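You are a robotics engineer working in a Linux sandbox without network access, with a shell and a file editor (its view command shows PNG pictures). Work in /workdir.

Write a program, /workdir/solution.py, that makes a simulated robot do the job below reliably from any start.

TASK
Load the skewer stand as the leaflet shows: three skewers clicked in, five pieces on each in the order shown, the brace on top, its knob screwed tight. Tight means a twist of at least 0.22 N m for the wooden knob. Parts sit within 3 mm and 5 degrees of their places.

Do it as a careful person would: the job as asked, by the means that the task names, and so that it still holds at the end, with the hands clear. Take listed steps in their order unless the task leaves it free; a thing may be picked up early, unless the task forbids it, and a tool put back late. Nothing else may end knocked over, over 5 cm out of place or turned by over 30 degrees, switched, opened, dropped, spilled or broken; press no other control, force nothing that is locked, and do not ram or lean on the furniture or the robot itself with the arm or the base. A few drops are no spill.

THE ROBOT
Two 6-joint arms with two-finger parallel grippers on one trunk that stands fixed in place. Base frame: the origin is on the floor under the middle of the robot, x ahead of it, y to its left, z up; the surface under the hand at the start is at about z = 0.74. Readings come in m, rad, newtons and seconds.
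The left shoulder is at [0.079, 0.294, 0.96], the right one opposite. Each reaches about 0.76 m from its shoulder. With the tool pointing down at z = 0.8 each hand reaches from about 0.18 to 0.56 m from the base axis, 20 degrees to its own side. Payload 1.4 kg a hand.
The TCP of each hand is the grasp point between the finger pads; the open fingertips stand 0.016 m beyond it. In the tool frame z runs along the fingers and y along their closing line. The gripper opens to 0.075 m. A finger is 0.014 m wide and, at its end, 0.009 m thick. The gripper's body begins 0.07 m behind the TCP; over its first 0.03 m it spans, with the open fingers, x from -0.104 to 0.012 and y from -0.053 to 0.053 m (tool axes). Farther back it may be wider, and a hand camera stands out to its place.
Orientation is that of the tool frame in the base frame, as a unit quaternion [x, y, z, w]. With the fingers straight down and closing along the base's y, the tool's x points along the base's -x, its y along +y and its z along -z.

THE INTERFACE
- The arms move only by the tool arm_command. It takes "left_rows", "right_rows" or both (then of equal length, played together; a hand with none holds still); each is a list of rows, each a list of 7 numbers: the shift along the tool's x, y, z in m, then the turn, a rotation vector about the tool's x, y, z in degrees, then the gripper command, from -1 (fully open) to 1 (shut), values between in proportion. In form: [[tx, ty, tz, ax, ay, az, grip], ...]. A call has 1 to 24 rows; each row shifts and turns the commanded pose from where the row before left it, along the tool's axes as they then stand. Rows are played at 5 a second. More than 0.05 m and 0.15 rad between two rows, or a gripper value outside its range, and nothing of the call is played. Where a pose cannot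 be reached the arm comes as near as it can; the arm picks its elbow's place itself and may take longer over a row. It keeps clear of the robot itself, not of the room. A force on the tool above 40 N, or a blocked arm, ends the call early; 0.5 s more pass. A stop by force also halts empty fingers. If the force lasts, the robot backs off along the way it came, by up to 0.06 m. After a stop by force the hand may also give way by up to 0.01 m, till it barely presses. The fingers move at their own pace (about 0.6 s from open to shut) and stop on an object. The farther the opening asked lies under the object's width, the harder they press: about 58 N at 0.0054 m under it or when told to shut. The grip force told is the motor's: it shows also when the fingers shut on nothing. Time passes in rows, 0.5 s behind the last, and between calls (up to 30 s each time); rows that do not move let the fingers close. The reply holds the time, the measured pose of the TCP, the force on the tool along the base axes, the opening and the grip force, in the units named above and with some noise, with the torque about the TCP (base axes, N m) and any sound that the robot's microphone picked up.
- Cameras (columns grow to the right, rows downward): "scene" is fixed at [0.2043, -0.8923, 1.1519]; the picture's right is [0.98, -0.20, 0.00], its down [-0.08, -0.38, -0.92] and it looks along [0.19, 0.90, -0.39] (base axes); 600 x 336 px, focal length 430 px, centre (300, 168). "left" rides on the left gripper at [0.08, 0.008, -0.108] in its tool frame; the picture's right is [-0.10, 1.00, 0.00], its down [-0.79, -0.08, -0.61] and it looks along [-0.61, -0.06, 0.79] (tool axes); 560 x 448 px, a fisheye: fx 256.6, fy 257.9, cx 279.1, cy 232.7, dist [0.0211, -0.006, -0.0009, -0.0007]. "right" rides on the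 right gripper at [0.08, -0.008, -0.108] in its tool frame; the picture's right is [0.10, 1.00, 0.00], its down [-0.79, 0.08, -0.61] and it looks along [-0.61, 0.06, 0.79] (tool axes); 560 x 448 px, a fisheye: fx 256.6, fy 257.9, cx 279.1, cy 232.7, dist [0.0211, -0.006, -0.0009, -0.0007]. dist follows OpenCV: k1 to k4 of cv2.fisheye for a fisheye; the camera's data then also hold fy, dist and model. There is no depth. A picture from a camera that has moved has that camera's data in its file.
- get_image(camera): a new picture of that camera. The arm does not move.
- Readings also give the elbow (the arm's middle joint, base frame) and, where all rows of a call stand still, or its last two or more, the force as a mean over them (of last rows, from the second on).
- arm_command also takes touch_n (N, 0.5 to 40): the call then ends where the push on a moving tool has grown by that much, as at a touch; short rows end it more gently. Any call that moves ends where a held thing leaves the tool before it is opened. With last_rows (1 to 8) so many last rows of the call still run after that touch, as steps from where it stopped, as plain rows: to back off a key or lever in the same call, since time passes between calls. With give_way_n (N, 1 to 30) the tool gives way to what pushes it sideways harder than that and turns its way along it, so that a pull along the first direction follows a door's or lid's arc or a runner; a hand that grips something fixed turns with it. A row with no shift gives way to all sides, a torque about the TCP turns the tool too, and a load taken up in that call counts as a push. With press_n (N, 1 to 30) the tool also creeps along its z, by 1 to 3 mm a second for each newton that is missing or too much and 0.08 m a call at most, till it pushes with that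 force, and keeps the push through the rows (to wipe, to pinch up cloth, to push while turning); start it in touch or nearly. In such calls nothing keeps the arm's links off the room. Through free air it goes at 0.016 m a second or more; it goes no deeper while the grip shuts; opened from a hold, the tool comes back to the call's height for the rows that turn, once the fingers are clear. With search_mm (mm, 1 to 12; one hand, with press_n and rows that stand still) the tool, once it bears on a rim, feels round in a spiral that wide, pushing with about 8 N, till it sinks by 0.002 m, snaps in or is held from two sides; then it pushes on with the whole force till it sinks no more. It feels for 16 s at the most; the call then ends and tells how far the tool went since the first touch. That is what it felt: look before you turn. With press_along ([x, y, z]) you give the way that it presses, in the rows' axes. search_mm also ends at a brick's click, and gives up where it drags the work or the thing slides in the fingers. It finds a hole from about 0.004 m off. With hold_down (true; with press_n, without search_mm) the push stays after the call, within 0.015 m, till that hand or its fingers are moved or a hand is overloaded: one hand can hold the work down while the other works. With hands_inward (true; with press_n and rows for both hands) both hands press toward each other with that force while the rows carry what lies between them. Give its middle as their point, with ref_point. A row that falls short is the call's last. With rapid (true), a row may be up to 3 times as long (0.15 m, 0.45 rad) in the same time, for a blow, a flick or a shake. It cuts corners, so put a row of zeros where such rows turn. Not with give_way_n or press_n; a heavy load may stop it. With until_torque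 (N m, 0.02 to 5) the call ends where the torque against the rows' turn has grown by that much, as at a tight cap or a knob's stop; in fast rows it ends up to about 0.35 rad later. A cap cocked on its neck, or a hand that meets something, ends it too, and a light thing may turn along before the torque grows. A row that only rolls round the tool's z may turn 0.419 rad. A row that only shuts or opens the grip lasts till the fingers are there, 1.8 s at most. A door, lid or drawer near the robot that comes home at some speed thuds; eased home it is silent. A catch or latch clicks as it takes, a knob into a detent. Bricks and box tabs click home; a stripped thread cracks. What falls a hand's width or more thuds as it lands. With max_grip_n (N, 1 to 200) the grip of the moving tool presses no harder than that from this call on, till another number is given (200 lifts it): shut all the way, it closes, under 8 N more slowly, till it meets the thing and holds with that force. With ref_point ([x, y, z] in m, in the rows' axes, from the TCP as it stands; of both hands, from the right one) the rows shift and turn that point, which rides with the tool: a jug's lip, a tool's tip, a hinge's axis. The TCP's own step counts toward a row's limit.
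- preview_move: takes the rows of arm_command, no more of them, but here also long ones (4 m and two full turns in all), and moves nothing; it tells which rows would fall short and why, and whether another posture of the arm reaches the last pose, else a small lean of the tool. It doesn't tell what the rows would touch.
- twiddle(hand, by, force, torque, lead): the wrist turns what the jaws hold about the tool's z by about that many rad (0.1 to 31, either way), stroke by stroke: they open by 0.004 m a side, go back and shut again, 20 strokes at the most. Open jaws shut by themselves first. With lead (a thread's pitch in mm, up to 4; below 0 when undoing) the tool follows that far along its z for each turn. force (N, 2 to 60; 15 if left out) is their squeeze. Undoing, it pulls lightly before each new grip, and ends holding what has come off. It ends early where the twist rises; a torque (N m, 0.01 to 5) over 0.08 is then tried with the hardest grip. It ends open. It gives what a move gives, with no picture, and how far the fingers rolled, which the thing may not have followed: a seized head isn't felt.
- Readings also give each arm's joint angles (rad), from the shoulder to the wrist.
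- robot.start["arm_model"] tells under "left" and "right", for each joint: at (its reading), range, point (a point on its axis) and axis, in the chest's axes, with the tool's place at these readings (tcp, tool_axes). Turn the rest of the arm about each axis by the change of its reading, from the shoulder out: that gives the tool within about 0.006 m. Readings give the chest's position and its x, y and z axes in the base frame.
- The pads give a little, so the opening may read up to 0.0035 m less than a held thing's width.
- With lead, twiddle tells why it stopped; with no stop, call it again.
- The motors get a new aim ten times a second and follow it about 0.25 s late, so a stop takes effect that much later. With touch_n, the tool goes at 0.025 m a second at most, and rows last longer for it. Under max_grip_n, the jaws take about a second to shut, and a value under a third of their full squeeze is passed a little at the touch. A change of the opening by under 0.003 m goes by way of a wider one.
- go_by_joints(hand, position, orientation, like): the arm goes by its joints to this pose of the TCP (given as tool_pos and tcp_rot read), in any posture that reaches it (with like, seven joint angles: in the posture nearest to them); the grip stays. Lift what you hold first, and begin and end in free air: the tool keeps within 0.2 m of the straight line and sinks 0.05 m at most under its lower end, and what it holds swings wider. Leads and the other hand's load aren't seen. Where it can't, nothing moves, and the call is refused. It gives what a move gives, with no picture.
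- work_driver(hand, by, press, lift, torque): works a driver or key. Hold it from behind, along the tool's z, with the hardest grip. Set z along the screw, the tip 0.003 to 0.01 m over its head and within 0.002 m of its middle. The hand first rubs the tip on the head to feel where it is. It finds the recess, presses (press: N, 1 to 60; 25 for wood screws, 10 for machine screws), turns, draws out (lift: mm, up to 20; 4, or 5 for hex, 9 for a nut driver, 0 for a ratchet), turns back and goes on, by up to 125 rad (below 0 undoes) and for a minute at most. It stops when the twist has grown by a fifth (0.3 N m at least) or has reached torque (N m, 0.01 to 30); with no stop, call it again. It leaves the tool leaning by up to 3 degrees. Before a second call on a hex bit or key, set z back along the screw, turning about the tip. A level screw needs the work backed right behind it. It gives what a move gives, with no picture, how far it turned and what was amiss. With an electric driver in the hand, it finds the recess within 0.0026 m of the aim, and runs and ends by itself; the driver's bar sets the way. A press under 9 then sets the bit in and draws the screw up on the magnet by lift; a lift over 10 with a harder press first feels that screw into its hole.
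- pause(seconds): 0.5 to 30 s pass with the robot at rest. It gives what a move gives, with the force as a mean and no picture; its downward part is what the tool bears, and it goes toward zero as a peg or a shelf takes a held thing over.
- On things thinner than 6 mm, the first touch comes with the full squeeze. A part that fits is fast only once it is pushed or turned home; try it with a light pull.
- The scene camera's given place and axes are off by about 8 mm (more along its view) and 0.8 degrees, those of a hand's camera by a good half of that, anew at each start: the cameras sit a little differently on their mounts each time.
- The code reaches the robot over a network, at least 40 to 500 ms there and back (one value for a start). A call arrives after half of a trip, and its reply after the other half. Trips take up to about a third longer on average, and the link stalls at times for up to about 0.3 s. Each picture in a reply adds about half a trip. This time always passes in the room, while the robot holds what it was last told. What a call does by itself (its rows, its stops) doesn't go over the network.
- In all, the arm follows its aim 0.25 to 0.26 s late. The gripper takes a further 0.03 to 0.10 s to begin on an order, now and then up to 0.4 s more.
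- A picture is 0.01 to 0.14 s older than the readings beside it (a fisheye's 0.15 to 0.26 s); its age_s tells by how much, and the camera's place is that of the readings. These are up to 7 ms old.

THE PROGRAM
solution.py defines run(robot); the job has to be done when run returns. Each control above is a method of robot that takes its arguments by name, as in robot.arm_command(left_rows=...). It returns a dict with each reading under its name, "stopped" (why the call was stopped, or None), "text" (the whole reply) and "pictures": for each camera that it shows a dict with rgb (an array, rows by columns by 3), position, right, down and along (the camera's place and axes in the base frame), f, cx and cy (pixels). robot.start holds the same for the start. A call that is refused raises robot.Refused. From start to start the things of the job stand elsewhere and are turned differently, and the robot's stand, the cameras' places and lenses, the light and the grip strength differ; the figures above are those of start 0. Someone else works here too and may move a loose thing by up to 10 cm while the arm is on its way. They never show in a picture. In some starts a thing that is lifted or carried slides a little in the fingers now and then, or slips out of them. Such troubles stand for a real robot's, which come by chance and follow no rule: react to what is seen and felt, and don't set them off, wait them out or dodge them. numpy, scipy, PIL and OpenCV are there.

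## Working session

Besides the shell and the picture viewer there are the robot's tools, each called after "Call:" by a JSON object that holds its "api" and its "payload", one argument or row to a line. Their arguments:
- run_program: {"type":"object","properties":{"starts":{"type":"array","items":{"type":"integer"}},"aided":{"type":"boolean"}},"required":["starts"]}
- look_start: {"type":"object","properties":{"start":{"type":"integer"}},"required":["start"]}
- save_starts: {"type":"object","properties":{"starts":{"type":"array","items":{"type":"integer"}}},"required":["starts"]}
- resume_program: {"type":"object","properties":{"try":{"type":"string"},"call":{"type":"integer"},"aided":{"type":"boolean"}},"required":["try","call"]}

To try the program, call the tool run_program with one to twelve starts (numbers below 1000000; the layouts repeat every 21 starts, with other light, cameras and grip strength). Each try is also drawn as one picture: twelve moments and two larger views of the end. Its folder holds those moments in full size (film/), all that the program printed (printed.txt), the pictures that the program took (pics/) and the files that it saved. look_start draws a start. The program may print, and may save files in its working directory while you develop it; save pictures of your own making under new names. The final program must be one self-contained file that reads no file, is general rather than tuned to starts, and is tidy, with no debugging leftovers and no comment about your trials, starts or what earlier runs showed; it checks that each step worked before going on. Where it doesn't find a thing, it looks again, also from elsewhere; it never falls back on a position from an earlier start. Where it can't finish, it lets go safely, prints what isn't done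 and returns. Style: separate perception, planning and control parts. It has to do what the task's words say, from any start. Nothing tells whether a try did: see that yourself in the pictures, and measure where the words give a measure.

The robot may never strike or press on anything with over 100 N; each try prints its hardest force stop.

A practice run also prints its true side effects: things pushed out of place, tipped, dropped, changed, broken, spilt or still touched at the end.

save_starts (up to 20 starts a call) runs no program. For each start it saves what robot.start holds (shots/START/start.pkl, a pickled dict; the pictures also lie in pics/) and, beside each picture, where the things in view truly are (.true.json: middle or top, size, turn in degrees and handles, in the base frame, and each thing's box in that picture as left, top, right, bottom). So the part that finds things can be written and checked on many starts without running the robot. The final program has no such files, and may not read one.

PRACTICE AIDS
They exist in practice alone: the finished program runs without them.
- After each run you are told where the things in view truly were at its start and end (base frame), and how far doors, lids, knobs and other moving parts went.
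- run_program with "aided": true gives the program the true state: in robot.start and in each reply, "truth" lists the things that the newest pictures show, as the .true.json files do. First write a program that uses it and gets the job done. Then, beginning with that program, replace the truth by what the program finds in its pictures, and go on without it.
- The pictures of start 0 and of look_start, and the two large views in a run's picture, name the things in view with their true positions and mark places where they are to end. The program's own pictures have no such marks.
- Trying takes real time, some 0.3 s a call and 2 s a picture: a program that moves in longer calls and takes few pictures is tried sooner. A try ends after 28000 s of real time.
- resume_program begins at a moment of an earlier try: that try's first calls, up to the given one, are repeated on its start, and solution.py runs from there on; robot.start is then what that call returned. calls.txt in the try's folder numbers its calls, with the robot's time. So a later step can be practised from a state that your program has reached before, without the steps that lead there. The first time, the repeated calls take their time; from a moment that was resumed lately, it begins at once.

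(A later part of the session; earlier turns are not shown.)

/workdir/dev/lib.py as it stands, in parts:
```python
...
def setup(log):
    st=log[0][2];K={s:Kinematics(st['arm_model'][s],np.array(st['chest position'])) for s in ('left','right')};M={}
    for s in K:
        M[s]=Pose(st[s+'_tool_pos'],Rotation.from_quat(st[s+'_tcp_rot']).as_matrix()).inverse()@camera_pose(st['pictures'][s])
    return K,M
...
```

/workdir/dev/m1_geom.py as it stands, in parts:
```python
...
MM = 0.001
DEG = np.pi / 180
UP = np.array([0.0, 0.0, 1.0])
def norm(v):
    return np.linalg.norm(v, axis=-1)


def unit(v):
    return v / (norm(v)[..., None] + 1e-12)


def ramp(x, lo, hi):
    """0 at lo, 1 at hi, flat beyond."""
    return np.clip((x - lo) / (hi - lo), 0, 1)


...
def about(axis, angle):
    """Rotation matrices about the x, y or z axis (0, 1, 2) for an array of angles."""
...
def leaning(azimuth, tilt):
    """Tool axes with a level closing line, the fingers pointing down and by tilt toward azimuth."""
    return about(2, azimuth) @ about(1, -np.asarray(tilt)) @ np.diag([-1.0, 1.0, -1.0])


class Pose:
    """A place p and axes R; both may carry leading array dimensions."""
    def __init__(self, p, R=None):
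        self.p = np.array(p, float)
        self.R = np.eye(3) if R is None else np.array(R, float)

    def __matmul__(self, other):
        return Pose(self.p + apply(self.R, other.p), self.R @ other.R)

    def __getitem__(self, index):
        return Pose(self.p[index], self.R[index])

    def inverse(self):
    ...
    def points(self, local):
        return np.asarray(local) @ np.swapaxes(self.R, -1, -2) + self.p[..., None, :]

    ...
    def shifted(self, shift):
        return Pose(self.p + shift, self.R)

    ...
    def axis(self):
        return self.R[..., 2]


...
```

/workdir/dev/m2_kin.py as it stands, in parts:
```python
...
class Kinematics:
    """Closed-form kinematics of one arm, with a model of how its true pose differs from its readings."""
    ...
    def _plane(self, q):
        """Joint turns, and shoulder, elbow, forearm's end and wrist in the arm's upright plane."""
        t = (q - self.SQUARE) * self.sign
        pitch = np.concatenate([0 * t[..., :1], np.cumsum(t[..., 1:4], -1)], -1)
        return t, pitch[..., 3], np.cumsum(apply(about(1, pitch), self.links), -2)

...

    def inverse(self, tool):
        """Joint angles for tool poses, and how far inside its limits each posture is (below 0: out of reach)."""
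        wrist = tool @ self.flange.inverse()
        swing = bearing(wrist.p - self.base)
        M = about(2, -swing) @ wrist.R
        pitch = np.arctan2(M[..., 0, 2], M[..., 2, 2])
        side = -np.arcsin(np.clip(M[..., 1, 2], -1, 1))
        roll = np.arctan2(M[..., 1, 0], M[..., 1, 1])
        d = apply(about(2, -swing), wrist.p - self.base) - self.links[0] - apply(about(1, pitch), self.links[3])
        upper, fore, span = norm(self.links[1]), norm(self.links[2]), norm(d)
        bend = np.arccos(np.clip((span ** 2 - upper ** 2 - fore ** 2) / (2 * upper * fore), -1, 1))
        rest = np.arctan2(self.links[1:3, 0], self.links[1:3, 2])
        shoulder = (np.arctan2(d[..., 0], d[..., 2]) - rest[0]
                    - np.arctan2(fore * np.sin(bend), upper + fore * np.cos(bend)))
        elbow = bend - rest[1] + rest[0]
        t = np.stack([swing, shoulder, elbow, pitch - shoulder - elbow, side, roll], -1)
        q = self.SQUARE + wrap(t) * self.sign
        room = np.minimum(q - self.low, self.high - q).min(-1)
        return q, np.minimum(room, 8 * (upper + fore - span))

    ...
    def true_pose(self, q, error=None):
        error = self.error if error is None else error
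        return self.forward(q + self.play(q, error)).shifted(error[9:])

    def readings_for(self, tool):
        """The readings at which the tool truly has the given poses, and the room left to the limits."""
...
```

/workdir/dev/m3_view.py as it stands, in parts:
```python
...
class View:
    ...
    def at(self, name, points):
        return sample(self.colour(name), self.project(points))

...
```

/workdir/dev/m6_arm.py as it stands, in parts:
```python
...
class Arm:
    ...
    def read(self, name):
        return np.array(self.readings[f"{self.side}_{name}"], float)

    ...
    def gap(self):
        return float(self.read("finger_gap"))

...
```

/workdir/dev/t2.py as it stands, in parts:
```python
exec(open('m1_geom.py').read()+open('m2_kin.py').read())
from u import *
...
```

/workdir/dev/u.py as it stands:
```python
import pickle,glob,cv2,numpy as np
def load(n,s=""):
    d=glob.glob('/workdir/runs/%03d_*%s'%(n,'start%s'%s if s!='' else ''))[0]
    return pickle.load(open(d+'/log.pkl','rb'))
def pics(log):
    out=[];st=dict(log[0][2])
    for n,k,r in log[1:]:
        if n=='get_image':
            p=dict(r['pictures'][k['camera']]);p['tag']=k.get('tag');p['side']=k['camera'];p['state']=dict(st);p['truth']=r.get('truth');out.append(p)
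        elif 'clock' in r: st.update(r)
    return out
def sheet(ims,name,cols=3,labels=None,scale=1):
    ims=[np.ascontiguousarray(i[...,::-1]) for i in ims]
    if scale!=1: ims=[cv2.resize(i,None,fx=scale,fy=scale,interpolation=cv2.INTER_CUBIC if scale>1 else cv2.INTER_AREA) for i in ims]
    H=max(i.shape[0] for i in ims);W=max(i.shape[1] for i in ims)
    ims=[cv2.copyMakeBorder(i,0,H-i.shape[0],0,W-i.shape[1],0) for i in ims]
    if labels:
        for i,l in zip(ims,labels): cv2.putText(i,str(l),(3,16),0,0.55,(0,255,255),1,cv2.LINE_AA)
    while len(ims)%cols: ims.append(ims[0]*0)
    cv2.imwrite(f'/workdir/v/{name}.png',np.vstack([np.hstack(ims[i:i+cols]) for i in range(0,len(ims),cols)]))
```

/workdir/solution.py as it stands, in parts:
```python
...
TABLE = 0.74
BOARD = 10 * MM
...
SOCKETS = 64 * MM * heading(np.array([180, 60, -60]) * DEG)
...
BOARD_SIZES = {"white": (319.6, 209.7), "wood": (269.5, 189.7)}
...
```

```bash
cd /workdir/dev; cat m4_things.py
```

```text
# ======================================================================================
# Perception: the things on the table
# ======================================================================================

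TABLE = 0.74
BOARD = 10 * MM

SOCKETS = 64 * MM * heading(np.array([180, 60, -60]) * DEG)
RIM_PARTS = [Part("dark", lathe((107.6, 18), (99, 0), corners=120), 17 * MM)]
SOCKET_PARTS = [Part("brass", lathe((10.5, 5), (10.5, 26.2)) + at, 12 * MM) for at in SOCKETS]
STUD_PARTS = [Part(None, lathe((10, 153), (10, 155))), Part(None, lathe((3.8, 155), (3.8, 182)))]
BOARD_SIZES = {"white": (319.6, 209.7), "wood": (269.5, 189.7)}


def on_table(xy, yaw=0.0, height=0.0):
    return Pose([xy[0], xy[1], TABLE + height], about(2, yaw))


def board_parts(name):
    return [Part(name, slab(*BOARD_SIZES[name], 12, (0, 0), (0, 10)), 9 * MM)]


class Kind:
    """A sort of loose thing, in its own frame with z along its axis.

    parts give its outline, pucks (x, y, z, radius, half height) enclose it, width is what the jaws span,
    symmetry the turn after which it looks the same (0 if round), tips the heights at which the fingertips
    may end, and skin the middling hue and chroma by which it is known.
    """

    def __init__(self, name, parts, pucks, width, tips, symmetry=0, skin=None):
        self.name, self.parts, self.symmetry, self.skin = name, parts, symmetry * DEG, skin
        self.pucks, self.width, self.tips = np.array(pucks, float) * MM, width * MM, np.array(tips) * MM
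        self.body = np.vstack([part.body for part in parts])
        self.height = np.ptp(self.body[:, 2])

    def matches(self, view, blob):
        hue, chroma = (np.median(plane[blob[:, 1], blob[:, 0]]) for plane in (view.hue, view.chroma))
        return self.skin[0] < hue < self.skin[1] and self.skin[2] < chroma < self.skin[3]


def piece(name, width, height, corner, skin):
    rounding = [(2, -height / 2), (0.6, 0.6 - height / 2), (0, 2 - height / 2)]
    body = slab(width, width, corner, *rounding, *[(inset, -z) for inset, z in rounding])
    tips = [z - height / 2 for z in (12, 8, 3.5) if height - z > 11]
    return Kind(name, [Part(name, body)], [(0, 0, 0, norm(body[:, :2]).max() / MM, height / 2)], width, tips,
                90 if corner < width / 2 else 0, skin)


PIECES = [piece("onion", 33.3, 17, 16.65, (-48, -15, 0.18, 1.0)),
          piece("pork", 30.4, 26.2, 7, (8, 28, 0.18, 0.38)),
          piece("pickle", 28.6, 18, 14.3, (85, 112, 0.4, 1.3)),
          piece("sausage", 30.9, 22.4, 15.45, (10, 30, 0.38, 0.9)),
          piece("pineapple", 30.1, 20.3, 5, (72, 85, 0.5, 1.3))]
SKEWER = Kind("skewer", [Part("steel", lathe((9.5, 0)))],
              [(0, 0, -2, 9.5, 2), (0, 0, -12, 5, 5)] + [(0, 0, z, 3, 10) for z in range(11, 132, 20)], 5.8, (90, 100))
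BRACE = Kind("brace", [Part("steel", lathe((15, 14)))]
             + [Part("steel", (slab(50, 12.4, 0.1, (0, 5)) + [0.035, 0, 0]) @ about(2, bearing(at)).T) for at in SOCKETS]
             + [Part("steel", lathe((9.8, 5.5)) + at) for at in SOCKETS],
             [(0, 0, 7, 15, 7)] + [(*at[:2] * f / MM, 3, 9.8, 3) for at in SOCKETS for f in (0.4, 0.7, 1)],
             30, (6.5,), 120)
KNOB = Kind("knob", [Part("knob", lathe((15, -9), (18, -6), (18, 5), (17, 7), (15, 8))),
                     Part(None, lathe((9.5, -25), (9.5, -9)))],
            [(0, 0, 0, 18, 9), (0, 0, -17, 9.5, 8)], 35, (-7,), 0, (32, 44, 0.36, 0.7))


class Thing:
    def __init__(self, kind, pose):
        self.kind, self.pose = kind, pose


def guess_stand(view):
    """A rough pose of the stand, from brass sockets on a dark tray."""
    spots = []
    for blob in view.blobs("brass"):
        spot = view.on_level(blob.mean(0), TABLE + 0.018)
        around = spot + 0.03 * heading(np.arange(12) * np.pi / 6)
        if 0.2 < spot[0] < 0.7 and abs(spot[1]) < 0.45 and view.at("dark", around).mean() > 0.6:
            spots.append(spot)
    disc = lathe((35, 18), (90, 18), corners=18)
    best, least = None, 0.75
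    for a, b in itertools.permutations(spots, 2):
        if abs(norm(b - a) - norm(SOCKETS[1] - SOCKETS[0])) < 0.025:
            yaw = bearing(b - a) - bearing(SOCKETS[1] - SOCKETS[0])
            middle = (a + b) / 2 - about(2, yaw) @ (SOCKETS[0] + SOCKETS[1]) / 2
            pose = on_table(middle, wrap(yaw, 120 * DEG))
            points = pose.points(disc)
            score = view.at("dark", points)[view.sees(points)].sum() / max(view.sees(points).sum(), 20)
            if score > least:
                best, least = pose, score
    return best


def fit_from_afar(view, parts, pose, doubt, reaches):
    """A fixed thing in a picture whose own pose is uncertain by doubt (shift, turn)."""
    relative = view.pose.inverse() @ pose
    return Fit([view], parts, lambda x: view.pose.nudged(-x) @ relative, np.repeat(doubt, 3), reaches)


def plan_view(views, material, height, step):
    """A map of the table: grid points at a height, and how much they look like the material."""
    flat = np.mgrid[0.14:0.86:step, -0.70:0.52:step].transpose(1, 2, 0)
    grid = np.dstack([flat, np.full(flat.shape[:2], TABLE + height)])
    total, weights = 0.0, 1e-9
    for view in views:
        uv, sight = view.project(grid), grid - view.pose.p
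        weight = (sample(view.free, uv) > 0.99) * (sight[..., 2] / norm(sight) ** 2) ** 4
        total, weights = total + sample(view.colour(material), uv) * weight, weights + weight
    return grid, (total / weights).astype(np.float32)


def best_match(grid, plan, pattern, radius, yaws):
    """Where a pattern (a function of x and y: 1 on the material, -1 off it) suits a map best, and how well."""
    step = grid[1, 0, 0] - grid[0, 0, 0]
    count = int(radius / step)
    offsets = np.mgrid[-count:count + 1, -count:count + 1].transpose(1, 2, 0) * step
    best = (-np.inf, None)
    for yaw in yaws:
        wanted = pattern(*np.moveaxis(offsets @ about(2, yaw)[:2, :2], 2, 0))
        kernel = (wanted > 0) / np.sum(wanted > 0) - (wanted < 0) / np.sum(wanted < 0)
        score = cv2.filter2D(plan, -1, kernel.astype(np.float32), borderType=cv2.BORDER_CONSTANT)
        at = np.unravel_index(score.argmax(), score.shape)
        if score[at] > best[0]:
            best = (score[at], Pose(grid[at], about(2, yaw)))
    return best


def find_board(views, name):
    half = np.array(BOARD_SIZES[name]) * MM / 2

    def pattern(x, y):
        outside = np.maximum(abs(x) - half[0], abs(y) - half[1])
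        return -np.sign(outside) * (abs(outside) < 0.03)

    score, pose = best_match(*plan_view(views, name, BOARD, 0.004), pattern, norm(half + 0.03),
                             np.arange(-90, 90, 3) * DEG)
    fit = fit_pose(views, board_parts(name), pose.shifted(-BOARD * UP), (0.01, 1e-5, 1e-5, 3 * DEG), (8, 4))
    return fit.pose if score > 0.4 else None


def find_leaflet(views, stand):
    """The middle of the leaflet's foot, the edge of the paper beyond the stand."""
    grid, plan = plan_view(views, "white", 0.0, 0.004)
    ahead = grid - stand.p
    plan *= (abs(ahead[..., 0] - 0.24) < 0.14) & (abs(ahead[..., 1]) < 0.4)
    return best_match(grid, plan, lambda x, y: np.sign(x) * (abs(x) < 0.016) * (abs(y) < 0.21), 0.22,
                      np.arange(-30, 31, 2) * DEG)[1]


def find_brace(views):
    def pattern(x, y):
        along, across = (np.stack([x, y], -1) @ axes[:, :2].T / 0.064 for axes in (SOCKETS, np.cross(UP, SOCKETS)))
        outside = np.hypot(along - np.clip(along, 0, 0.066), across).min(-1) - 0.006
        return (outside < 0) * 1.0 - ((outside > 0.006) & (outside < 0.02))

    guesses = [best_match(*plan_view(views, "steel", height, 0.003), pattern, 0.095, np.arange(0, 120, 5) * DEG)[1]
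               for height in (0.011, 0.031)]
    fit = max((fit_pose(views, BRACE.parts, guess.shifted(-0.005 * UP), (0.005, 0.006, 6 * DEG, 5 * DEG), (7, 4, 3, 2))
               for guess in guesses), key=lambda fit: fit.support)
    return Thing(BRACE, fit.pose) if fit.agreement > 0.45 else None


def find_skewers(views, board):
    """The skewers that stand in the holder on the wooden board."""
    fits = [fit_pose(views, SKEWER.parts, board @ Pose([0.1025, y, 0.0345]), (0.003, 1e-5, 1e-5, 1e-5), (4, 2))
            for y in (0.055, 0.0, -0.055)]
    return [Thing(SKEWER, fit.pose) for fit in fits if fit.agreement > 0.35]


def spot(view, kinds):
    """(kind, middle) for each patch that has the colour and about the size of a thing on the table."""
    spots = []
    for kind in kinds:
        for blob in view.blobs(kind.name, 30):
            at = view.on_level(blob.mean(0), TABLE + (0.022 if kind is KNOB else BOARD / 2 + kind.height / 2))
            if kind.matches(view, blob) and 0.16 < at[0] < 0.86 and abs(at[1]) < 0.7:
                rim = silhouette(view, Pose(at), kind.parts[0].body)[1]
                size = len(blob) / cv2.contourArea(rim.astype(np.float32))
                if (0.25 if kind is KNOB else 0.5) < size < 1.5 and sample(view.free, rim).mean() > 0.85:
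                    spots.append((kind, at))
    return spots


def gather(views, kinds, stand):
    """(kind, middle, views that show it) for each thing spotted, the best attested first."""
    groups = []
    for view in views:
        for kind, at in spot(view, kinds):
            if norm(stand.points(SOCKETS)[:, :2] - at[:2]).min() < 0.022:
                continue
            sight = at - view.pose.p
            entry = (at, (sight[2] / norm(sight) ** 2) ** 4, view)
            group = next((g for k, g in groups if k is kind and norm(g[0][0] - at) < 0.024), None)
            if group is None:
                groups.append((kind, [entry]))
            else:
                group.append(entry)
                group.sort(key=lambda e: -e[1])
    groups.sort(key=lambda item: -sum(e[1] ** 0.25 for e in item[1]))
    return [(kind, np.average([e[0] for e in group], 0, [e[1] for e in group]), [e[2] for e in group])
            for kind, group in groups]


def hole_evidence(views, kind, pose):
    """How clearly a dark hole shows where a piece at pose would have one, from 0 to 1."""
    evidence, weights = 0.0, 0.1
    for view in views:
        facing = unit(view.pose.p - pose.p) @ pose.axis
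        z = np.sign(facing) * kind.height / 2 / MM
        hole, flesh = (view.at("shade", pose.points(lathe((r, z), corners=10))).mean() for r in (1.5, 8))
        weight = max(abs(facing) - 0.25, 0)
        evidence, weights = evidence + weight * np.clip((hole - flesh) / 0.4, 0, 1), weights + weight
    return evidence / weights


def fit_resting(views, kind, at, R, level, tilt_spread, reaches=(5, 3, 2)):
    """Fits a thing whose lowest point rests at level, starting from the attitude R."""
    def place(x):
        turned = turn(x[3:]) @ R
        return Pose([at[0] + x[0], at[1] + x[1], level + x[2] - (kind.body @ turned[2]).min()], turned)

    spread = [0.008, 0.008, 1.2 * MM, tilt_spread, tilt_spread, 25 * DEG]
    return Fit(views, kind.parts, place, spread, reaches)


def resting_pose(views, kind, at, levels):
    """How a piece or the knob lies near at: flat, leaning or on its side. Returns its score and the fit."""
    def tried(attitudes, levels, tilt_spread, penalty):
        fits = [fit_resting(views, kind, start(level), R, level, tilt_spread) for R in attitudes for level in levels]
        return [(fit.agreement - penalty + (0.3 * hole_evidence(views, kind, fit.pose) if kind in PIECES else 0.2), fit)
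                for fit in fits]

    def start(level):
        return at if len(views) > 1 else views[0].on_level(views[0].project(at), level + kind.height / 2)

    yaws = [about(2, yaw * DEG) for yaw in ((0, 30, 60) if kind.symmetry else (0,))]
    flat = yaws + [about(0, np.pi)] * (kind is KNOB)
    best = max(tried(flat, levels, 0.3 * DEG, 0.0), key=lambda item: item[0])
    if best[0] < 1.08:
        ways = [about(2, azimuth * DEG) for azimuth in range(0, 360, 45)]
        leaning_ = [way @ about(1, 25 * DEG) @ way.T @ best[1].pose.R for way in ways[::2]]
        lying = [way @ about(1, 70 * DEG) for way in ways] if kind is KNOB else [way @ about(1, np.pi / 2) for way in ways[:4]]
        best = max([best] + tried(leaning_, levels[:1], 15 * DEG, 0.07) + tried(lying, levels, 3 * DEG, 0.07),
                   key=lambda item: item[0])
    return best


class Landmark:
    """A fixed outline for the bundle adjustment; spread is (level shift, height, tilt, turn)."""

    def __init__(self, parts, pose, spread=(0.03, 1e-5, 1e-5, 10 * DEG)):
        self.parts, self.pose, self.spread = parts, pose, np.array(spread)[[0, 0, 1, 2, 2, 3]]


def adjust(views, landmarks, reach, matches=None):
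    """Bundle adjustment: the arms' joint errors, the views' poses and the landmarks' poses together."""
    if matches is None:
        matches = [(i, j, trace(view, mark.pose, mark.parts, reach))
                   for i, view in enumerate(views) for j, mark in enumerate(landmarks)]
    rows = [(np.full(found.sum(), i), np.full(found.sum(), j), points[found],
             unit(np.cross(*(views[i].rays(edge[found] + k * normal[found, ::-1] * [1, -1]) for k in (0, 1))))
             @ views[i].pose.R * views[i].focal[0])
            for i, j, (points, edge, normal, found) in matches if found.sum() > max(8, 0.5 * len(found))]
    seen_in, part_of, points, planes = (np.concatenate(column) for column in zip(*rows))
    arms = list(dict.fromkeys(view.kin for view in views))
    q, mounts = np.array([view.q for view in views]), stack([view.mount for view in views])
    places, freedom = stack([mark.pose for mark in landmarks]), np.array([mark.spread for mark in landmarks])
    slack = np.repeat([0.8 * MM, 0.15 * DEG], 3)
    sizes = np.cumsum([len(arms) * len(Kinematics.ERROR_SPREAD), 6 * len(views)])

    def unpack(x):
        errors, strays, moves = np.split(x, sizes)
        errors = errors.reshape(len(arms), -1) * Kinematics.ERROR_SPREAD
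        tools = Pose(np.zeros((len(q), 3)), np.zeros((len(q), 3, 3)))
        for kin, error in zip(arms, errors):
            own = np.array([view.kin is kin for view in views])
            tool = kin.true_pose(q[own], error)
            tools.p[own], tools.R[own] = tool.p, tool.R
        return errors, (tools @ mounts).nudged(strays.reshape(-1, 6) * slack), places.nudged(moves.reshape(-1, 6) * freedom)

    def misses(x):
        _, cameras, poses = unpack(x)
        relative = (cameras[:, None].inverse() @ poses[None])[seen_in, part_of]
        return np.sum(unit(relative.point(points)) * planes, 1)

    start = np.r_[np.concatenate([kin.error / Kinematics.ERROR_SPREAD for kin in arms]),
                  np.zeros(6 * len(views) + 6 * len(landmarks))]
    errors, cameras, poses = unpack(descend(misses, start, reach, len(points))[0])
    for kin, error in zip(arms, errors):
        kin.error = error
    for i, view in enumerate(views):
        view.pose = cameras[i]
    for j, mark in enumerate(landmarks):
        mark.pose = poses[j]


def calibrate(views):
    """Finds the arms' joint errors from the survey; returns the poses of the stand and the boards."""
    parts, guesses, matches = RIM_PARTS + SOCKET_PARTS, [], []
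    for i, view in enumerate(views):
        guess = guess_stand(view)
        fit = guess and fit_from_afar(view, parts, guess, (0.02, 4 * DEG), (12, 8, 4, 2))
        if fit and fit.agreement > 0.55:
            guesses.append(guess)
            matches.append((i, 0, trace(view, fit.pose, parts, 2)))
    if len({views[i].kin for i, *_ in matches}) < 2:
        return None
    stand = Landmark(parts, on_table(np.median([guess.p for guess in guesses], 0), bearing(guesses[0].R[:, 0])))
    for reach in (60, 4):
        adjust(views, [stand], reach, matches)
    boards = {name: find_board(views, name) for name in BOARD_SIZES}
    boards = {name: Landmark(board_parts(name), pose) for name, pose in boards.items() if pose}
    landmarks = [stand, *boards.values()]
    adjust(views, landmarks, 6)
    for kind, at, shown in gather(views, PIECES, stand.pose)[:15]:
        fit = max((fit_pose(shown, kind.parts, Pose(at, about(2, yaw * DEG)), (0.006, 0.005, 1e-4, 25 * DEG), (5, 3))
                   for yaw in ((0, 30, 60) if kind.symmetry else (0,))), key=lambda fit: fit.support)
        if len(shown) > 2 and fit.agreement > 0.6:
            landmarks.append(Landmark(kind.parts, fit.pose, (0.02, 3 * MM, 1e-4, 5 * DEG)))
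    for reach in (3, 2):
        adjust(views, landmarks, reach)
    return stand.pose, {name: board.pose for name, board in boards.items()}


class Scene:
    """What is known of the table: the fixed things, the loose ones, and what the stand carries so far."""

    def __init__(self, views, stand, boards):
        self.stand, self.boards = stand, boards
        self.leaflet = find_leaflet(views, stand)
        self.loose = []
        self.stacks = [None, None, None]
        self.braced = False

    def of_kind(self, kind):
        return [thing for thing in self.loose if thing.kind is kind]

    def over_edge(self, name, at):
        """How far points lie outside a board, seen from above."""
        local = self.boards[name].inverse().points(at)[..., :2]
        return (abs(local) - np.array(BOARD_SIZES[name]) * MM / 2).max(-1)

    def levels(self, at):
        """The heights of the surfaces on which a thing near at may rest, the lowest first."""
        if norm((at - self.stand.p)[:2]) < 0.1:
            return [TABLE + 0.005]
        outside = min((self.over_edge(name, at[None])[0] for name in self.boards), default=1.0)
        return [TABLE] * int(outside > -0.012) + [TABLE + BOARD] * int(outside < 0.008)

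    def look_for(self, views, kinds):
        """Adds the pieces or the knob that the views show where none is known; returns them."""
        added = []
        for kind, at, shown in gather(views, kinds, self.stand):
            if all(norm((thing.pose.p - at)[:2]) > (0.032 if kind is KNOB else 0.018)
                   for thing in self.loose if thing.kind.skin):
                score, fit = resting_pose(shown[:5], kind, at, self.levels(at))
                if score > 0.7:
                    added.append(Thing(kind, fit.pose))
                    self.loose.append(added[-1])
                    added[-1].score = score
        return added
```

View /workdir/start0/pics/000_scene.png

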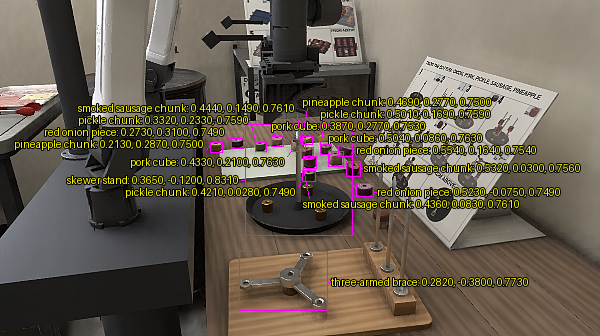

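```bash
cd /workdir/dev; cat e5.py t11.py; ls /workdir/runs /workdir/runs/008* /workdir/v | head -120
```

```text
def main(robot):
    st=dict(robot.start)
    L,R=Arm(robot,'left',st),Arm(robot,'right',st)
    def go(A,x,y,z,az,t):
        q,room=A.kin.inverse(Pose([x,y,z],leaning(az*DEG,t*DEG)))
        s=A.follow([q])
        robot.get_image(camera=A.side)
    go(L,0.28,0.26,1.0,-10,0)
    go(R,0.30,-0.40,0.99,0,0)
    go(R,0.44,-0.34,0.98,20,12)
    go(R,0.42,-0.12,0.99,45,15)
    go(R,0.30,-0.17,1.0,15,0)
    go(R,0.27,-0.27,0.90,35,10)
    go(R,0.27,-0.42,0.99,-15,0)
    go(L,0.46,0.22,0.98,-10,15)
    go(L,0.48,0.20,0.87,-30,25)
    go(L,0.31,0.14,0.87,-40,12)
    go(L,0.30,0.10,0.99,-40,10)
    go(L,0.40,0.0,0.99,-45,22)
    def wiggle(A):
        q0=A.q
        for j in range(6):
            for sg in (1,-1):
                A.follow([q0+np.eye(6)[j]*0.05*sg]);A.follow([q0]);robot.tag='w%d'%j;robot.get_image(camera=A.side)
    go(L,0.38,0.06,0.99,-40,15);wiggle(L)
    go(L,0.28,0.36,0.99,0,0)
    go(R,0.36,-0.17,1.0,30,8);wiggle(R)
from lib import *
ims=[];C={}
for r,s in ((7,0),(7,2),(7,7),(8,14),(8,11)):
    t=time.time();log=load(r,s);K,M,(stand,boards),V=calibrated(log,12);V=V[:12];t1=time.time()
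    S=Scene(V,stand,boards);S.look_for(V,PIECES);S.look_for(V,[KNOB]);t2=time.time();b=find_brace(V);sk=find_skewers(V,boards['wood']);print(s,len(S.loose),len(sk),b.pose.p,b.pose.axis,S.leaflet.p,np.round([t1-t,t2-t1,time.time()-t2]))
    print('  ',[(th.kind.name[:4],*np.round([th.pose.p[0]*1000,th.pose.p[1]*1000,th.pose.p[2]*1000,np.arccos(th.pose.axis[2])/DEG,th.score*100]).astype(int).tolist()) for th in S.loose])
    v=V[3];L=S.leaflet;sheetpts=L.points([[l*np.cos(55*DEG),y,l*np.sin(55*DEG)] for l in np.linspace(0,0.297,12) for y in (-0.21,0.21)])
    for v in (V[2],V[7]): ims.append(draw(v,sum([overlay(v,th.pose,th.kind.parts)[:1] for th in S.loose+[b]+sk],[])+[(v.project(sheetpts),(255,0,0))],k=2)[::,100:1000])
sheet(ims[2:8],'a',2)
/workdir/runs:
002_start20
004_start0
005_start0
006_start0
006_start6
007_start0
007_start2
007_start7
008_start11
008_start14

/workdir/runs/008_start11:
calls.txt
film
film.png
log.pkl
pics
printed.txt
solution.py

/workdir/runs/008_start14:
calls.txt
film
film.png
log.pkl
pics
printed.txt
solution.py

/workdir/v:
a.png
b.png
h0.png
leaf.png
r0.png
r1.png
s0.png
scenes0.png
scenes1.png
```

```bash
cd /workdir/dev; cat > t12.py <<'EOF'
from lib import *
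log=load(7,0);K,M=setup(log)
k=K['right'];print(k.base,k.links,k.flange.p,k.flange.R,k.low,k.high,k.sign,sep='\n')
print(log[0][2].keys())
for n,a,r in log[1:3]: print(n,{x:(y if x!='pictures' and x!='truth' else '..') for x,y in r.items()})
EOF
python t12.py; head -c 1500 /workdir/runs/008_start11/calls.txt; rm cal.pkl
```

```text
[ 0.06  -0.3    0.919]
[[ 0.02   0.     0.041]
 [ 0.     0.     0.264]
 [ 0.245 -0.     0.06 ]
 [ 0.    -0.    -0.074]]
[-0.044 -0.    -0.166]
[[-1. -0. -0.]
 [-0.  1.  0.]
 [ 0.  0. -1.]]
[-2.583 -1.536  0.035 -1.536  0.035 -2.059]
[3.019 2.059 3.054 1.536 3.107 2.059]
[ 1.  1.  1.  1. -1. -1.]
dict_keys(['stopped', 'text', 'clock', 'left_tool_pos', 'left_tcp_rot', 'left_contact_force', 'left_moment', 'left_finger_gap', 'left_grip_force', 'left_joint angles', 'left_elbow', 'right_tool_pos', 'right_tcp_rot', 'right_contact_force', 'right_moment', 'right_finger_gap', 'right_grip_force', 'right_joint angles', 'right_elbow', 'chest position', 'chest axes', 'truth', 'pictures', 'arm_model'])
arm_command {'stopped': None, 'text': "clock: 1.7\nleft_tool_pos: [0.281, 0.2598, 0.9999]\nleft_tcp_rot: [0.088, 0.996, 0.002, -0.001]\nleft_contact_force: [0.5, 0.0, 0.0]\nleft_moment: [0.05, -0.02, 0.0]\nleft_finger_gap: 0.0748\nleft_grip_force: 0.0\nleft_joint angles: [0.182, -0.01, 0.0, 1.758, 1.396, 1.574, 0.005]\nleft_elbow: [0.076, 0.294, 1.2257]\nright_tool_pos: [0.3006, -0.146, 0.9615]\nright_tcp_rot: [-0.001, 1.0, 0.005, 0.001]\nright_contact_force: [0.0, 0.9, -0.4]\nright_moment: [0.01, -0.04, 0.04]\nright_finger_gap: 0.075\nright_grip_force: 0.1\nright_joint angles: [0.492, 0.192, 0.0, 1.688, 1.255, 1.562, 0.49]\nright_elbow: [0.1221, -0.2664, 1.2191]\nleft joints allow a turn about the tool's z of: [2.094, -2.094]\nchest position: [-0.0, 0.0, 0.9602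]\nchest axes: [[1.0, 0.0, 0.0], [0.0, 1.0, 0.0], [0.0, 0.0, 1.0]]", 'clock': 1.7, 'left_tool_pos': [0.281, 0.2598, 0.9999], 'left_tcp_rot': [0.088, 0.996, 0.002, -0.001], 'left_contact_force': [0.5, 0.0, 0.0], 'left_moment': [0.05, -0.02, 0.0], 'left_finger_gap': 0.0748, 'left_grip_force': 0.0, 'left_joint angles': [0.182, -0.01, 0.0, 1.758, 1.396, 1.574, 0.005], 'left_elbow': [0.076, 0.294, 1.2257], 'right_tool_pos': [0.3006, -0.146, 0.9615], 'right_tcp_rot': [-0.001, 1.0, 0.005, 0.001], 'right_contact_force': [0.0, 0.9, -0.4], 'right_moment': [0.01, -0.04, 0.04], 'right_finger_gap': 0.075, 'right_grip_force': 0.1, 'right_joint angles': [0.492, 0.192, 0.0, 1.688, 1.255, 1.562, 0.49], 'right_elbow': [0.1221, -0.2664, 1.2191], "left joints allow a turn about the tool's z of": [2.094, -2.094], 'chest position': [-0.0, 0.0, 0.9602], 'chest axes': [[1.0, 0.0, 0.0], [0.0, 1.0, 0.0], [0.0, 0.0, 1.0]], 'truth': '..', 'pictures': '..'}
get_image {'stopped': None, 'text': 'taken', 'taken': '', 'truth': '..', 'pictures': '..'}
1 2.3 s arm_command
2 2.6 s get_image
3 5.4 s arm_command
4 5.7 s get_image
5 8.1 s arm_command
6 8.4 s get_image
7 11.1 s arm_command
8 11.4 s get_image
9 14.0 s arm_command
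10 14.3 s get_image
11 16.5 s arm_command
12 16.8 s get_image
13 19.8 s arm_command
14 20.1 s get_image
15 22.5 s arm_command
16 22.8 s get_image
17 25.0 s arm_command
18 25.4 s get_image
19 27.8 s arm_command
20 28.1 s get_image
21 30.2 s arm_command
22 30.6 s get_image
23 32.8 s arm_command
24 33.1 s get_image
25 34.9 s arm_command
26 35.2 s get_image
27 36.8 s arm_command
28 38.2 s arm_command
29 38.5 s get_image
30 40.1 s arm_command
31 41.5 s arm_command
32 41.9 s get_image
33 43.5 s arm_command
34 44.9 s arm_command
35 45.2 s get_image
36 46.8 s arm_command
37 48.2 s arm_command
38 48.6 s get_image
39 50.1 s arm_command
40 51.6 s arm_command
41 51.9 s get_image
42 53.5 s arm_command
43 54.9 s arm_command
44 55.2 s get_image
45 56.8 s arm_command
46 58.3 s arm_command
47 58.6 s get_image
48 60.2 s arm_command
49 61.6 s arm_command
50 62.0 s get_image
51 63.5 s arm_command
52 65.0 s arm_command
53 65.3 s get_image
54 66.9 s arm_command
55 68.3 s arm_command
56 68.6 s get_image
57 70.2 s arm_command
58 71.7 s arm_command
59 72.0 s get_image
60 73.7 s arm_command
61 75.1 s arm_command
62 75.4 s get_image
63 78.6 s arm_command
64 78.9 s get_image
65 81.9 s arm_command
66 82.2 s get_image
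67 83.8 s arm_command
68 85.4 s arm_command
69 85.7 s get_image
70 87.3 s arm_command
71 88.7 s arm_command
72 89.0 s
```

```bash
cd /workdir/dev; cat > t13.py <<'EOF'
from lib import *
log=load(7,0);P=pics(log)
ims=[P[i]['rgb'][:340] for i in (1,2,3,5)]
sheet(ims,'a',2,scale=1.5)
EOF
python t13.py
```

```text
(no output)
```

View /workdir/v/a.png

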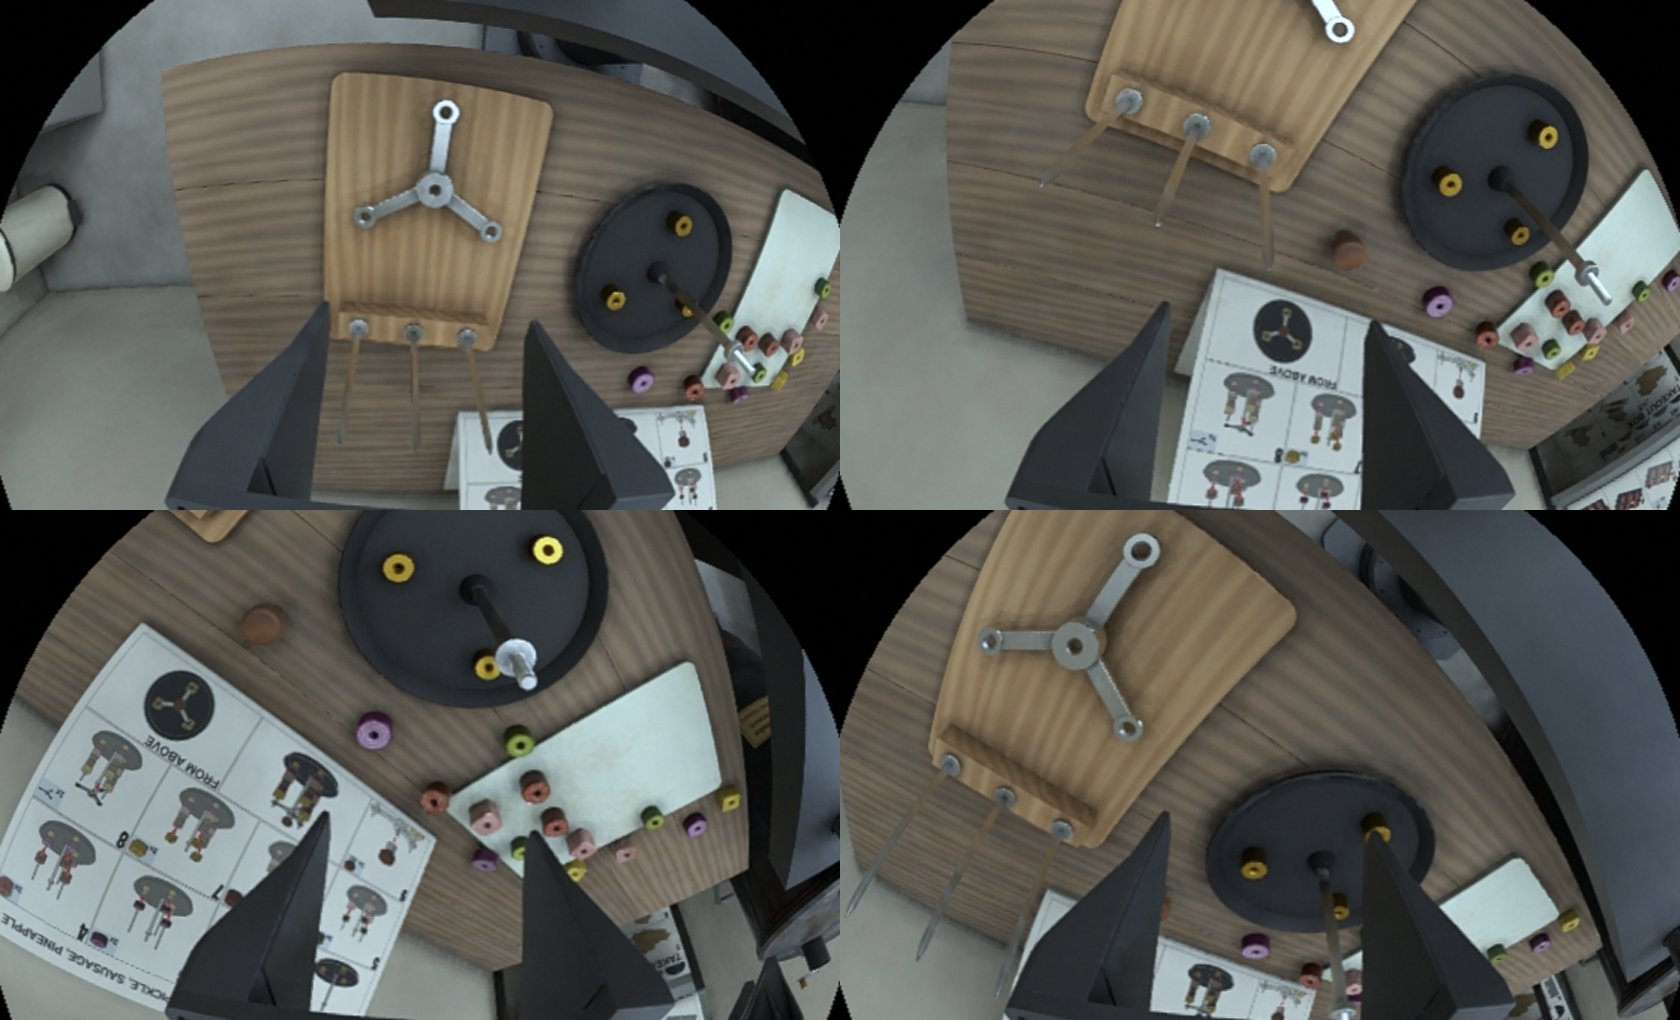

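```bash
cd /workdir/dev; python - <<'EOF'
import re
s=open('m2_kin.py').read()
s=s.replace('''    def inverse(self, tool):
        """Joint angles for tool poses''','''    def forearm(self, q):
        """Points along the forearm and the wrist."""
        t, _, corners = self._plane(q)
        blend = np.array([[0, 0.5, 0.5, 0], [0, 0.25, 0.75, 0], [0, 0, 1, 0], [0, 0, 0, 1]])
        return Pose(self.base + self.error[9:], about(2, t[..., 0])).points(blend @ corners)

    def inverse(self, tool):
        """Joint angles for tool poses''')
open('m2_kin.py','w').write(s)
s=open('m1_geom.py').read()
s=s.replace('''        self.p = np.array(p, float)
        self.R = np.eye(3) if R is None else np.array(R, float)
''','''        self.p = np.array(p, float)
        self.R = np.eye(3) if R is None else np.array(R, float)
        if self.p.shape[:-1] != self.R.shape[:-2]:
            self.p, self.R = self.p + 0 * self.R[..., 0], self.R + 0 * self.p[..., None]
''')
open('m1_geom.py','w').write(s)
EOF
cat > m5_plan.py <<'EOF'
# ======================================================================================
# Planning
# ======================================================================================

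ANCHOR = np.array([0, 0, 10 * MM])
HOVER = 50 * MM
SKEWER_LENGTH = 141 * MM
COLLAR_TOP = 29 * MM
SHOULDER_TOP = 155 * MM
STUD_TOP = 182 * MM
SLACK = 14 * MM


def hand_spheres(gap):
    """Spheres (x, y, z, radius) in the tool frame that enclose the fingers, the gripper and its camera."""
    rows = [(11.5, 4.5, -2.5, 2.5, 2), (4, 4.5, -10, 2.5, 3), (-5, 5, -18, 2, 3), (-16, 7, -28, 0, 3),
            (-30, 9, -46, -2, 4), (-46, 12, -66, -5, 4), (-60, 13, -88, -5, 5)]
    fingers = [(x, side * (gap / 2 / MM + r), z, r)
               for z, r, *span in rows for x in np.linspace(*span) for side in (-1, 1)]
    body = [(x, y, -82, 12) for x in np.linspace(-92, 0, 6) for y in np.linspace(-41, 41, 6)]
    back = [(x, y, -105, 20) for x in (-80, -44, -8) for y in (-30, 0, 30)] + [(-44, 0, -140, 40)]
    camera = [(87, 0, -117, 26), (55, 0, -118, 18), (25, 0, -115, 18)]
    return np.array(fingers + body + back + camera) * MM


def carried_spheres(kind, held):
    return np.c_[held.points(kind.pucks[:, :3]), np.hypot(*kind.pucks[:, 3:].T)]


def upright_pucks(kind, pose):
    """Upright cylinders (x, y, z, radius, half height) that enclose a thing at pose."""
    radius, half = kind.pucks[:, 3:].T
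    rise, lean = abs(pose.axis[2]), norm(pose.axis[:2])
    return np.c_[pose.points(kind.pucks[:, :3]), np.hypot(radius, half * lean), half * rise + radius * lean]


class Obstacles:
    """What the arm has to keep clear of: the table and the boards below, and everything that stands on them."""

    def __init__(self, scene, without=None):
        stand = np.array([(0, 0, 9, 108, 9), (0, 0, 91, 5, 91), (0, 0, 152, 10, 3)]
                         + [(*at[:2] / MM, 13, 10.5, 13) for at in SOCKETS]) * MM
        pucks = [np.c_[scene.stand.points(stand[:, :3]), stand[:, 3:]]]
        pucks += [upright_pucks(thing.kind, thing.pose) for thing in scene.loose if thing is not without]
        pucks += [upright_pucks(thing.kind, scene.stand @ thing.pose) for thing in scene.fitted]
        self.pucks = np.vstack(pucks)
        self.boards = [(pose, np.r_[np.array(BOARD_SIZES[name]) * MM / 2, BOARD]) for name, pose in scene.boards.items()]
        slope = about(1, -55 * DEG)
        self.boxes = [(Pose([0, 0, 0.4]), (0.165, 0.42, 0.4)), (Pose([0, 0, 1.0]), (0.11, 0.2, 0.4)),
                      (scene.leaflet @ Pose(slope @ [0.15, 0, -0.05], slope), (0.15, 0.215, 0.05)),
                      (scene.boards["wood"] @ Pose([0.1025, 0, 0.02]), (0.017, 0.082, 0.011))]
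        if not scene.brace_on_peg():
            self.boxes.append((scene.boards["wood"] @ PEG, (0.012, 0.012, 0.02)))

    @staticmethod
    def _from_boxes(boxes, points):
        outside = np.array([abs((points - pose.p) @ pose.R) - half for pose, half in boxes])
        return (norm(np.maximum(outside, 0)) + np.minimum(outside.max(-1), 0)).min(0)

    def gaps(self, centres, radii):
        """For each set of spheres, its least distance from the floor and from everything else."""
        floor = np.minimum(centres[..., 2] - TABLE, self._from_boxes(self.boards, centres))
        rest = self._from_boxes(self.boxes, centres)
        x, y, z = np.moveaxis(centres, -1, 0).astype(np.float32)
        low, high = centres.reshape(-1, 3).min(0) - 0.09, centres.reshape(-1, 3).max(0) + 0.09
        extent = self.pucks[:, [3, 3, 4]]
        near = np.all((self.pucks[:, :3] + extent > low) & (self.pucks[:, :3] - extent < high), 1)
        for px, py, pz, radius, half in self.pucks[near].astype(np.float32):
            out, over = np.sqrt((x - px) ** 2 + (y - py) ** 2) - radius, abs(z - pz) - half
            rest = np.minimum(rest, np.where((out > 0) & (over > 0), np.sqrt(out ** 2 + over ** 2), np.maximum(out, over)))
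        return (floor - radii).min(-1), (rest - radii).min(-1)

    def arm_gaps(self, kin, q, spheres):
        centres = np.concatenate([kin.true_pose(q).points(spheres[:, :3]), kin.forearm(q)], -2)
        return self.gaps(centres, np.r_[spheres[:, 3], [0.042] * 4])


def route(kin, start, goal, obstacles, spheres):
    """Postures by which the arm gets from start to goal with room to spare, or None."""
    def lifted(q):
        tool = kin.true_pose(q)
        inward = unit((kin.base - tool.p) * [1, 1, 0])
        shifts = np.array([rise * UP + back * inward for rise in (0.03, 0.07, 0.12, 0.18, 0.25) for back in (0, 0.06, 0.14)])
        postures, room = kin.readings_for(tool.shifted(shifts))
        folded = np.r_[q[0], -0.15, 1.75, 1.0, np.pi / 2, q[5]]
        return [q, *postures[room > 0.05], folded]

    def length(a, b):
        return norm(np.diff(kin.true_pose(np.linspace(a, b, 3)).p, axis=0)).sum() + 0.08 * abs(a - b).max()

    ends = np.array([start, goal])
    tight = np.minimum(*obstacles.arm_gaps(kin, ends, spheres)) - 2 * MM
    places, known = kin.true_pose(ends).p, {}

    def clear(a, b):
        key = (a.tobytes(), b.tobytes())
        if key not in known:
            q = np.linspace(a, b, int(length(a, b) / 0.015) + 2)
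            away = norm(kin.true_pose(q).p[:, None] - places)
            needed = np.minimum((tight + 0.25 * away).min(1), 0.028)
            known[key] = np.all(np.minimum(*obstacles.arm_gaps(kin, q, spheres)) > needed)
        return known[key]

    ways = [[start, a, b, goal] for a in lifted(start) for b in lifted(goal)]
    ways.sort(key=lambda way: sum(length(a, b) + 0.04 * np.any(a != b) for a, b in zip(way, way[1:])))
    for way in ways:
        if clear(*way[:2]) and clear(*way[2:]) and clear(*way[1:3]):
            return [b for a, b in zip(way, way[1:]) if np.any(a != b)]
    return None


def strain(kin, obstacles, stops, spheres):
    """What it costs to pass through tool poses (the last array dimension); infinite where it can't be done."""
    q, room = kin.readings_for(stops)
    room = room.min(-1)
    cost = np.full(room.shape, np.inf)
    within = room > 0.05
    if within.any():
        floor, rest = (gap.min(-1) for gap in obstacles.arm_gaps(kin, q[within], spheres))
        cost[within] = np.where((floor > 1 * MM) & (rest > 1.5 * MM), 0, np.inf) + (
            ramp(room[within], 0.4, 0.05) ** 2 + 0.3 * ramp(floor, 0.008, 0) + 3 * ramp(rest, 0.012, 0) ** 2
            + 0.05 * np.sum((q[within][:, 0, 4:] - Kinematics.SQUARE[4:]) ** 2, -1))
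    return cost


def spins(period):
    """Turns about a thing's axis that leave it looking the same."""
    return Pose(np.zeros(3), about(2, np.arange(0, 2 * np.pi - 0.01, period or 15 * DEG)))


def holds(kind, tilts):
    """Tool poses in a thing's own frame that grip it, and a cost for each."""
    sector = np.arange(0, 120, 15) if kind is BRACE else [0]
    tilt, tip, azimuth = (a.ravel() for a in np.meshgrid(np.array(tilts) * DEG, kind.tips, np.array(sector) * DEG))
    R = leaning(azimuth, tilt)
    height = tip + 6 * MM * np.cos(tilt) + 7 * MM * abs(np.sin(tilt))
    return Pose(height[:, None] * UP - R @ ANCHOR, R), (tilt / (50 * DEG)) ** 2 + 20 * (tip - kind.tips.min())


def approach(grasp):
    """The tool poses from a grasp back to the place where the hand looks at the thing."""
    return grasp[..., None, :] @ Pose(np.outer([0, -0.4, -1], HOVER * UP))


def picking(kin, obstacles, thing, hold):
    """For each hold, the best tool pose that takes the thing so, and its cost."""
    grasps = (thing.pose @ spins(thing.kind.symmetry))[None] @ hold[:, None]
    return cheapest(grasps, strain(kin, obstacles, approach(grasps), hand_spheres(thing.kind.width + SLACK)))


def cheapest(poses, costs):
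    rows, best = np.arange(len(costs)), costs.argmin(1)
    return poses[rows, best], costs[rows, best]
EOF
python - <<'EOF'
s=open('/workdir/dev/m1_geom.py').read()
s=s.replace('''        return Pose(self.p[index], self.R[index])
''','''        index = np.index_exp[index]
        return Pose(self.p[index + np.index_exp[:]], self.R[index + np.index_exp[:, :]])
''')
open('/workdir/dev/m1_geom.py','w').write(s)
EOF
```

```text
(no output)
```

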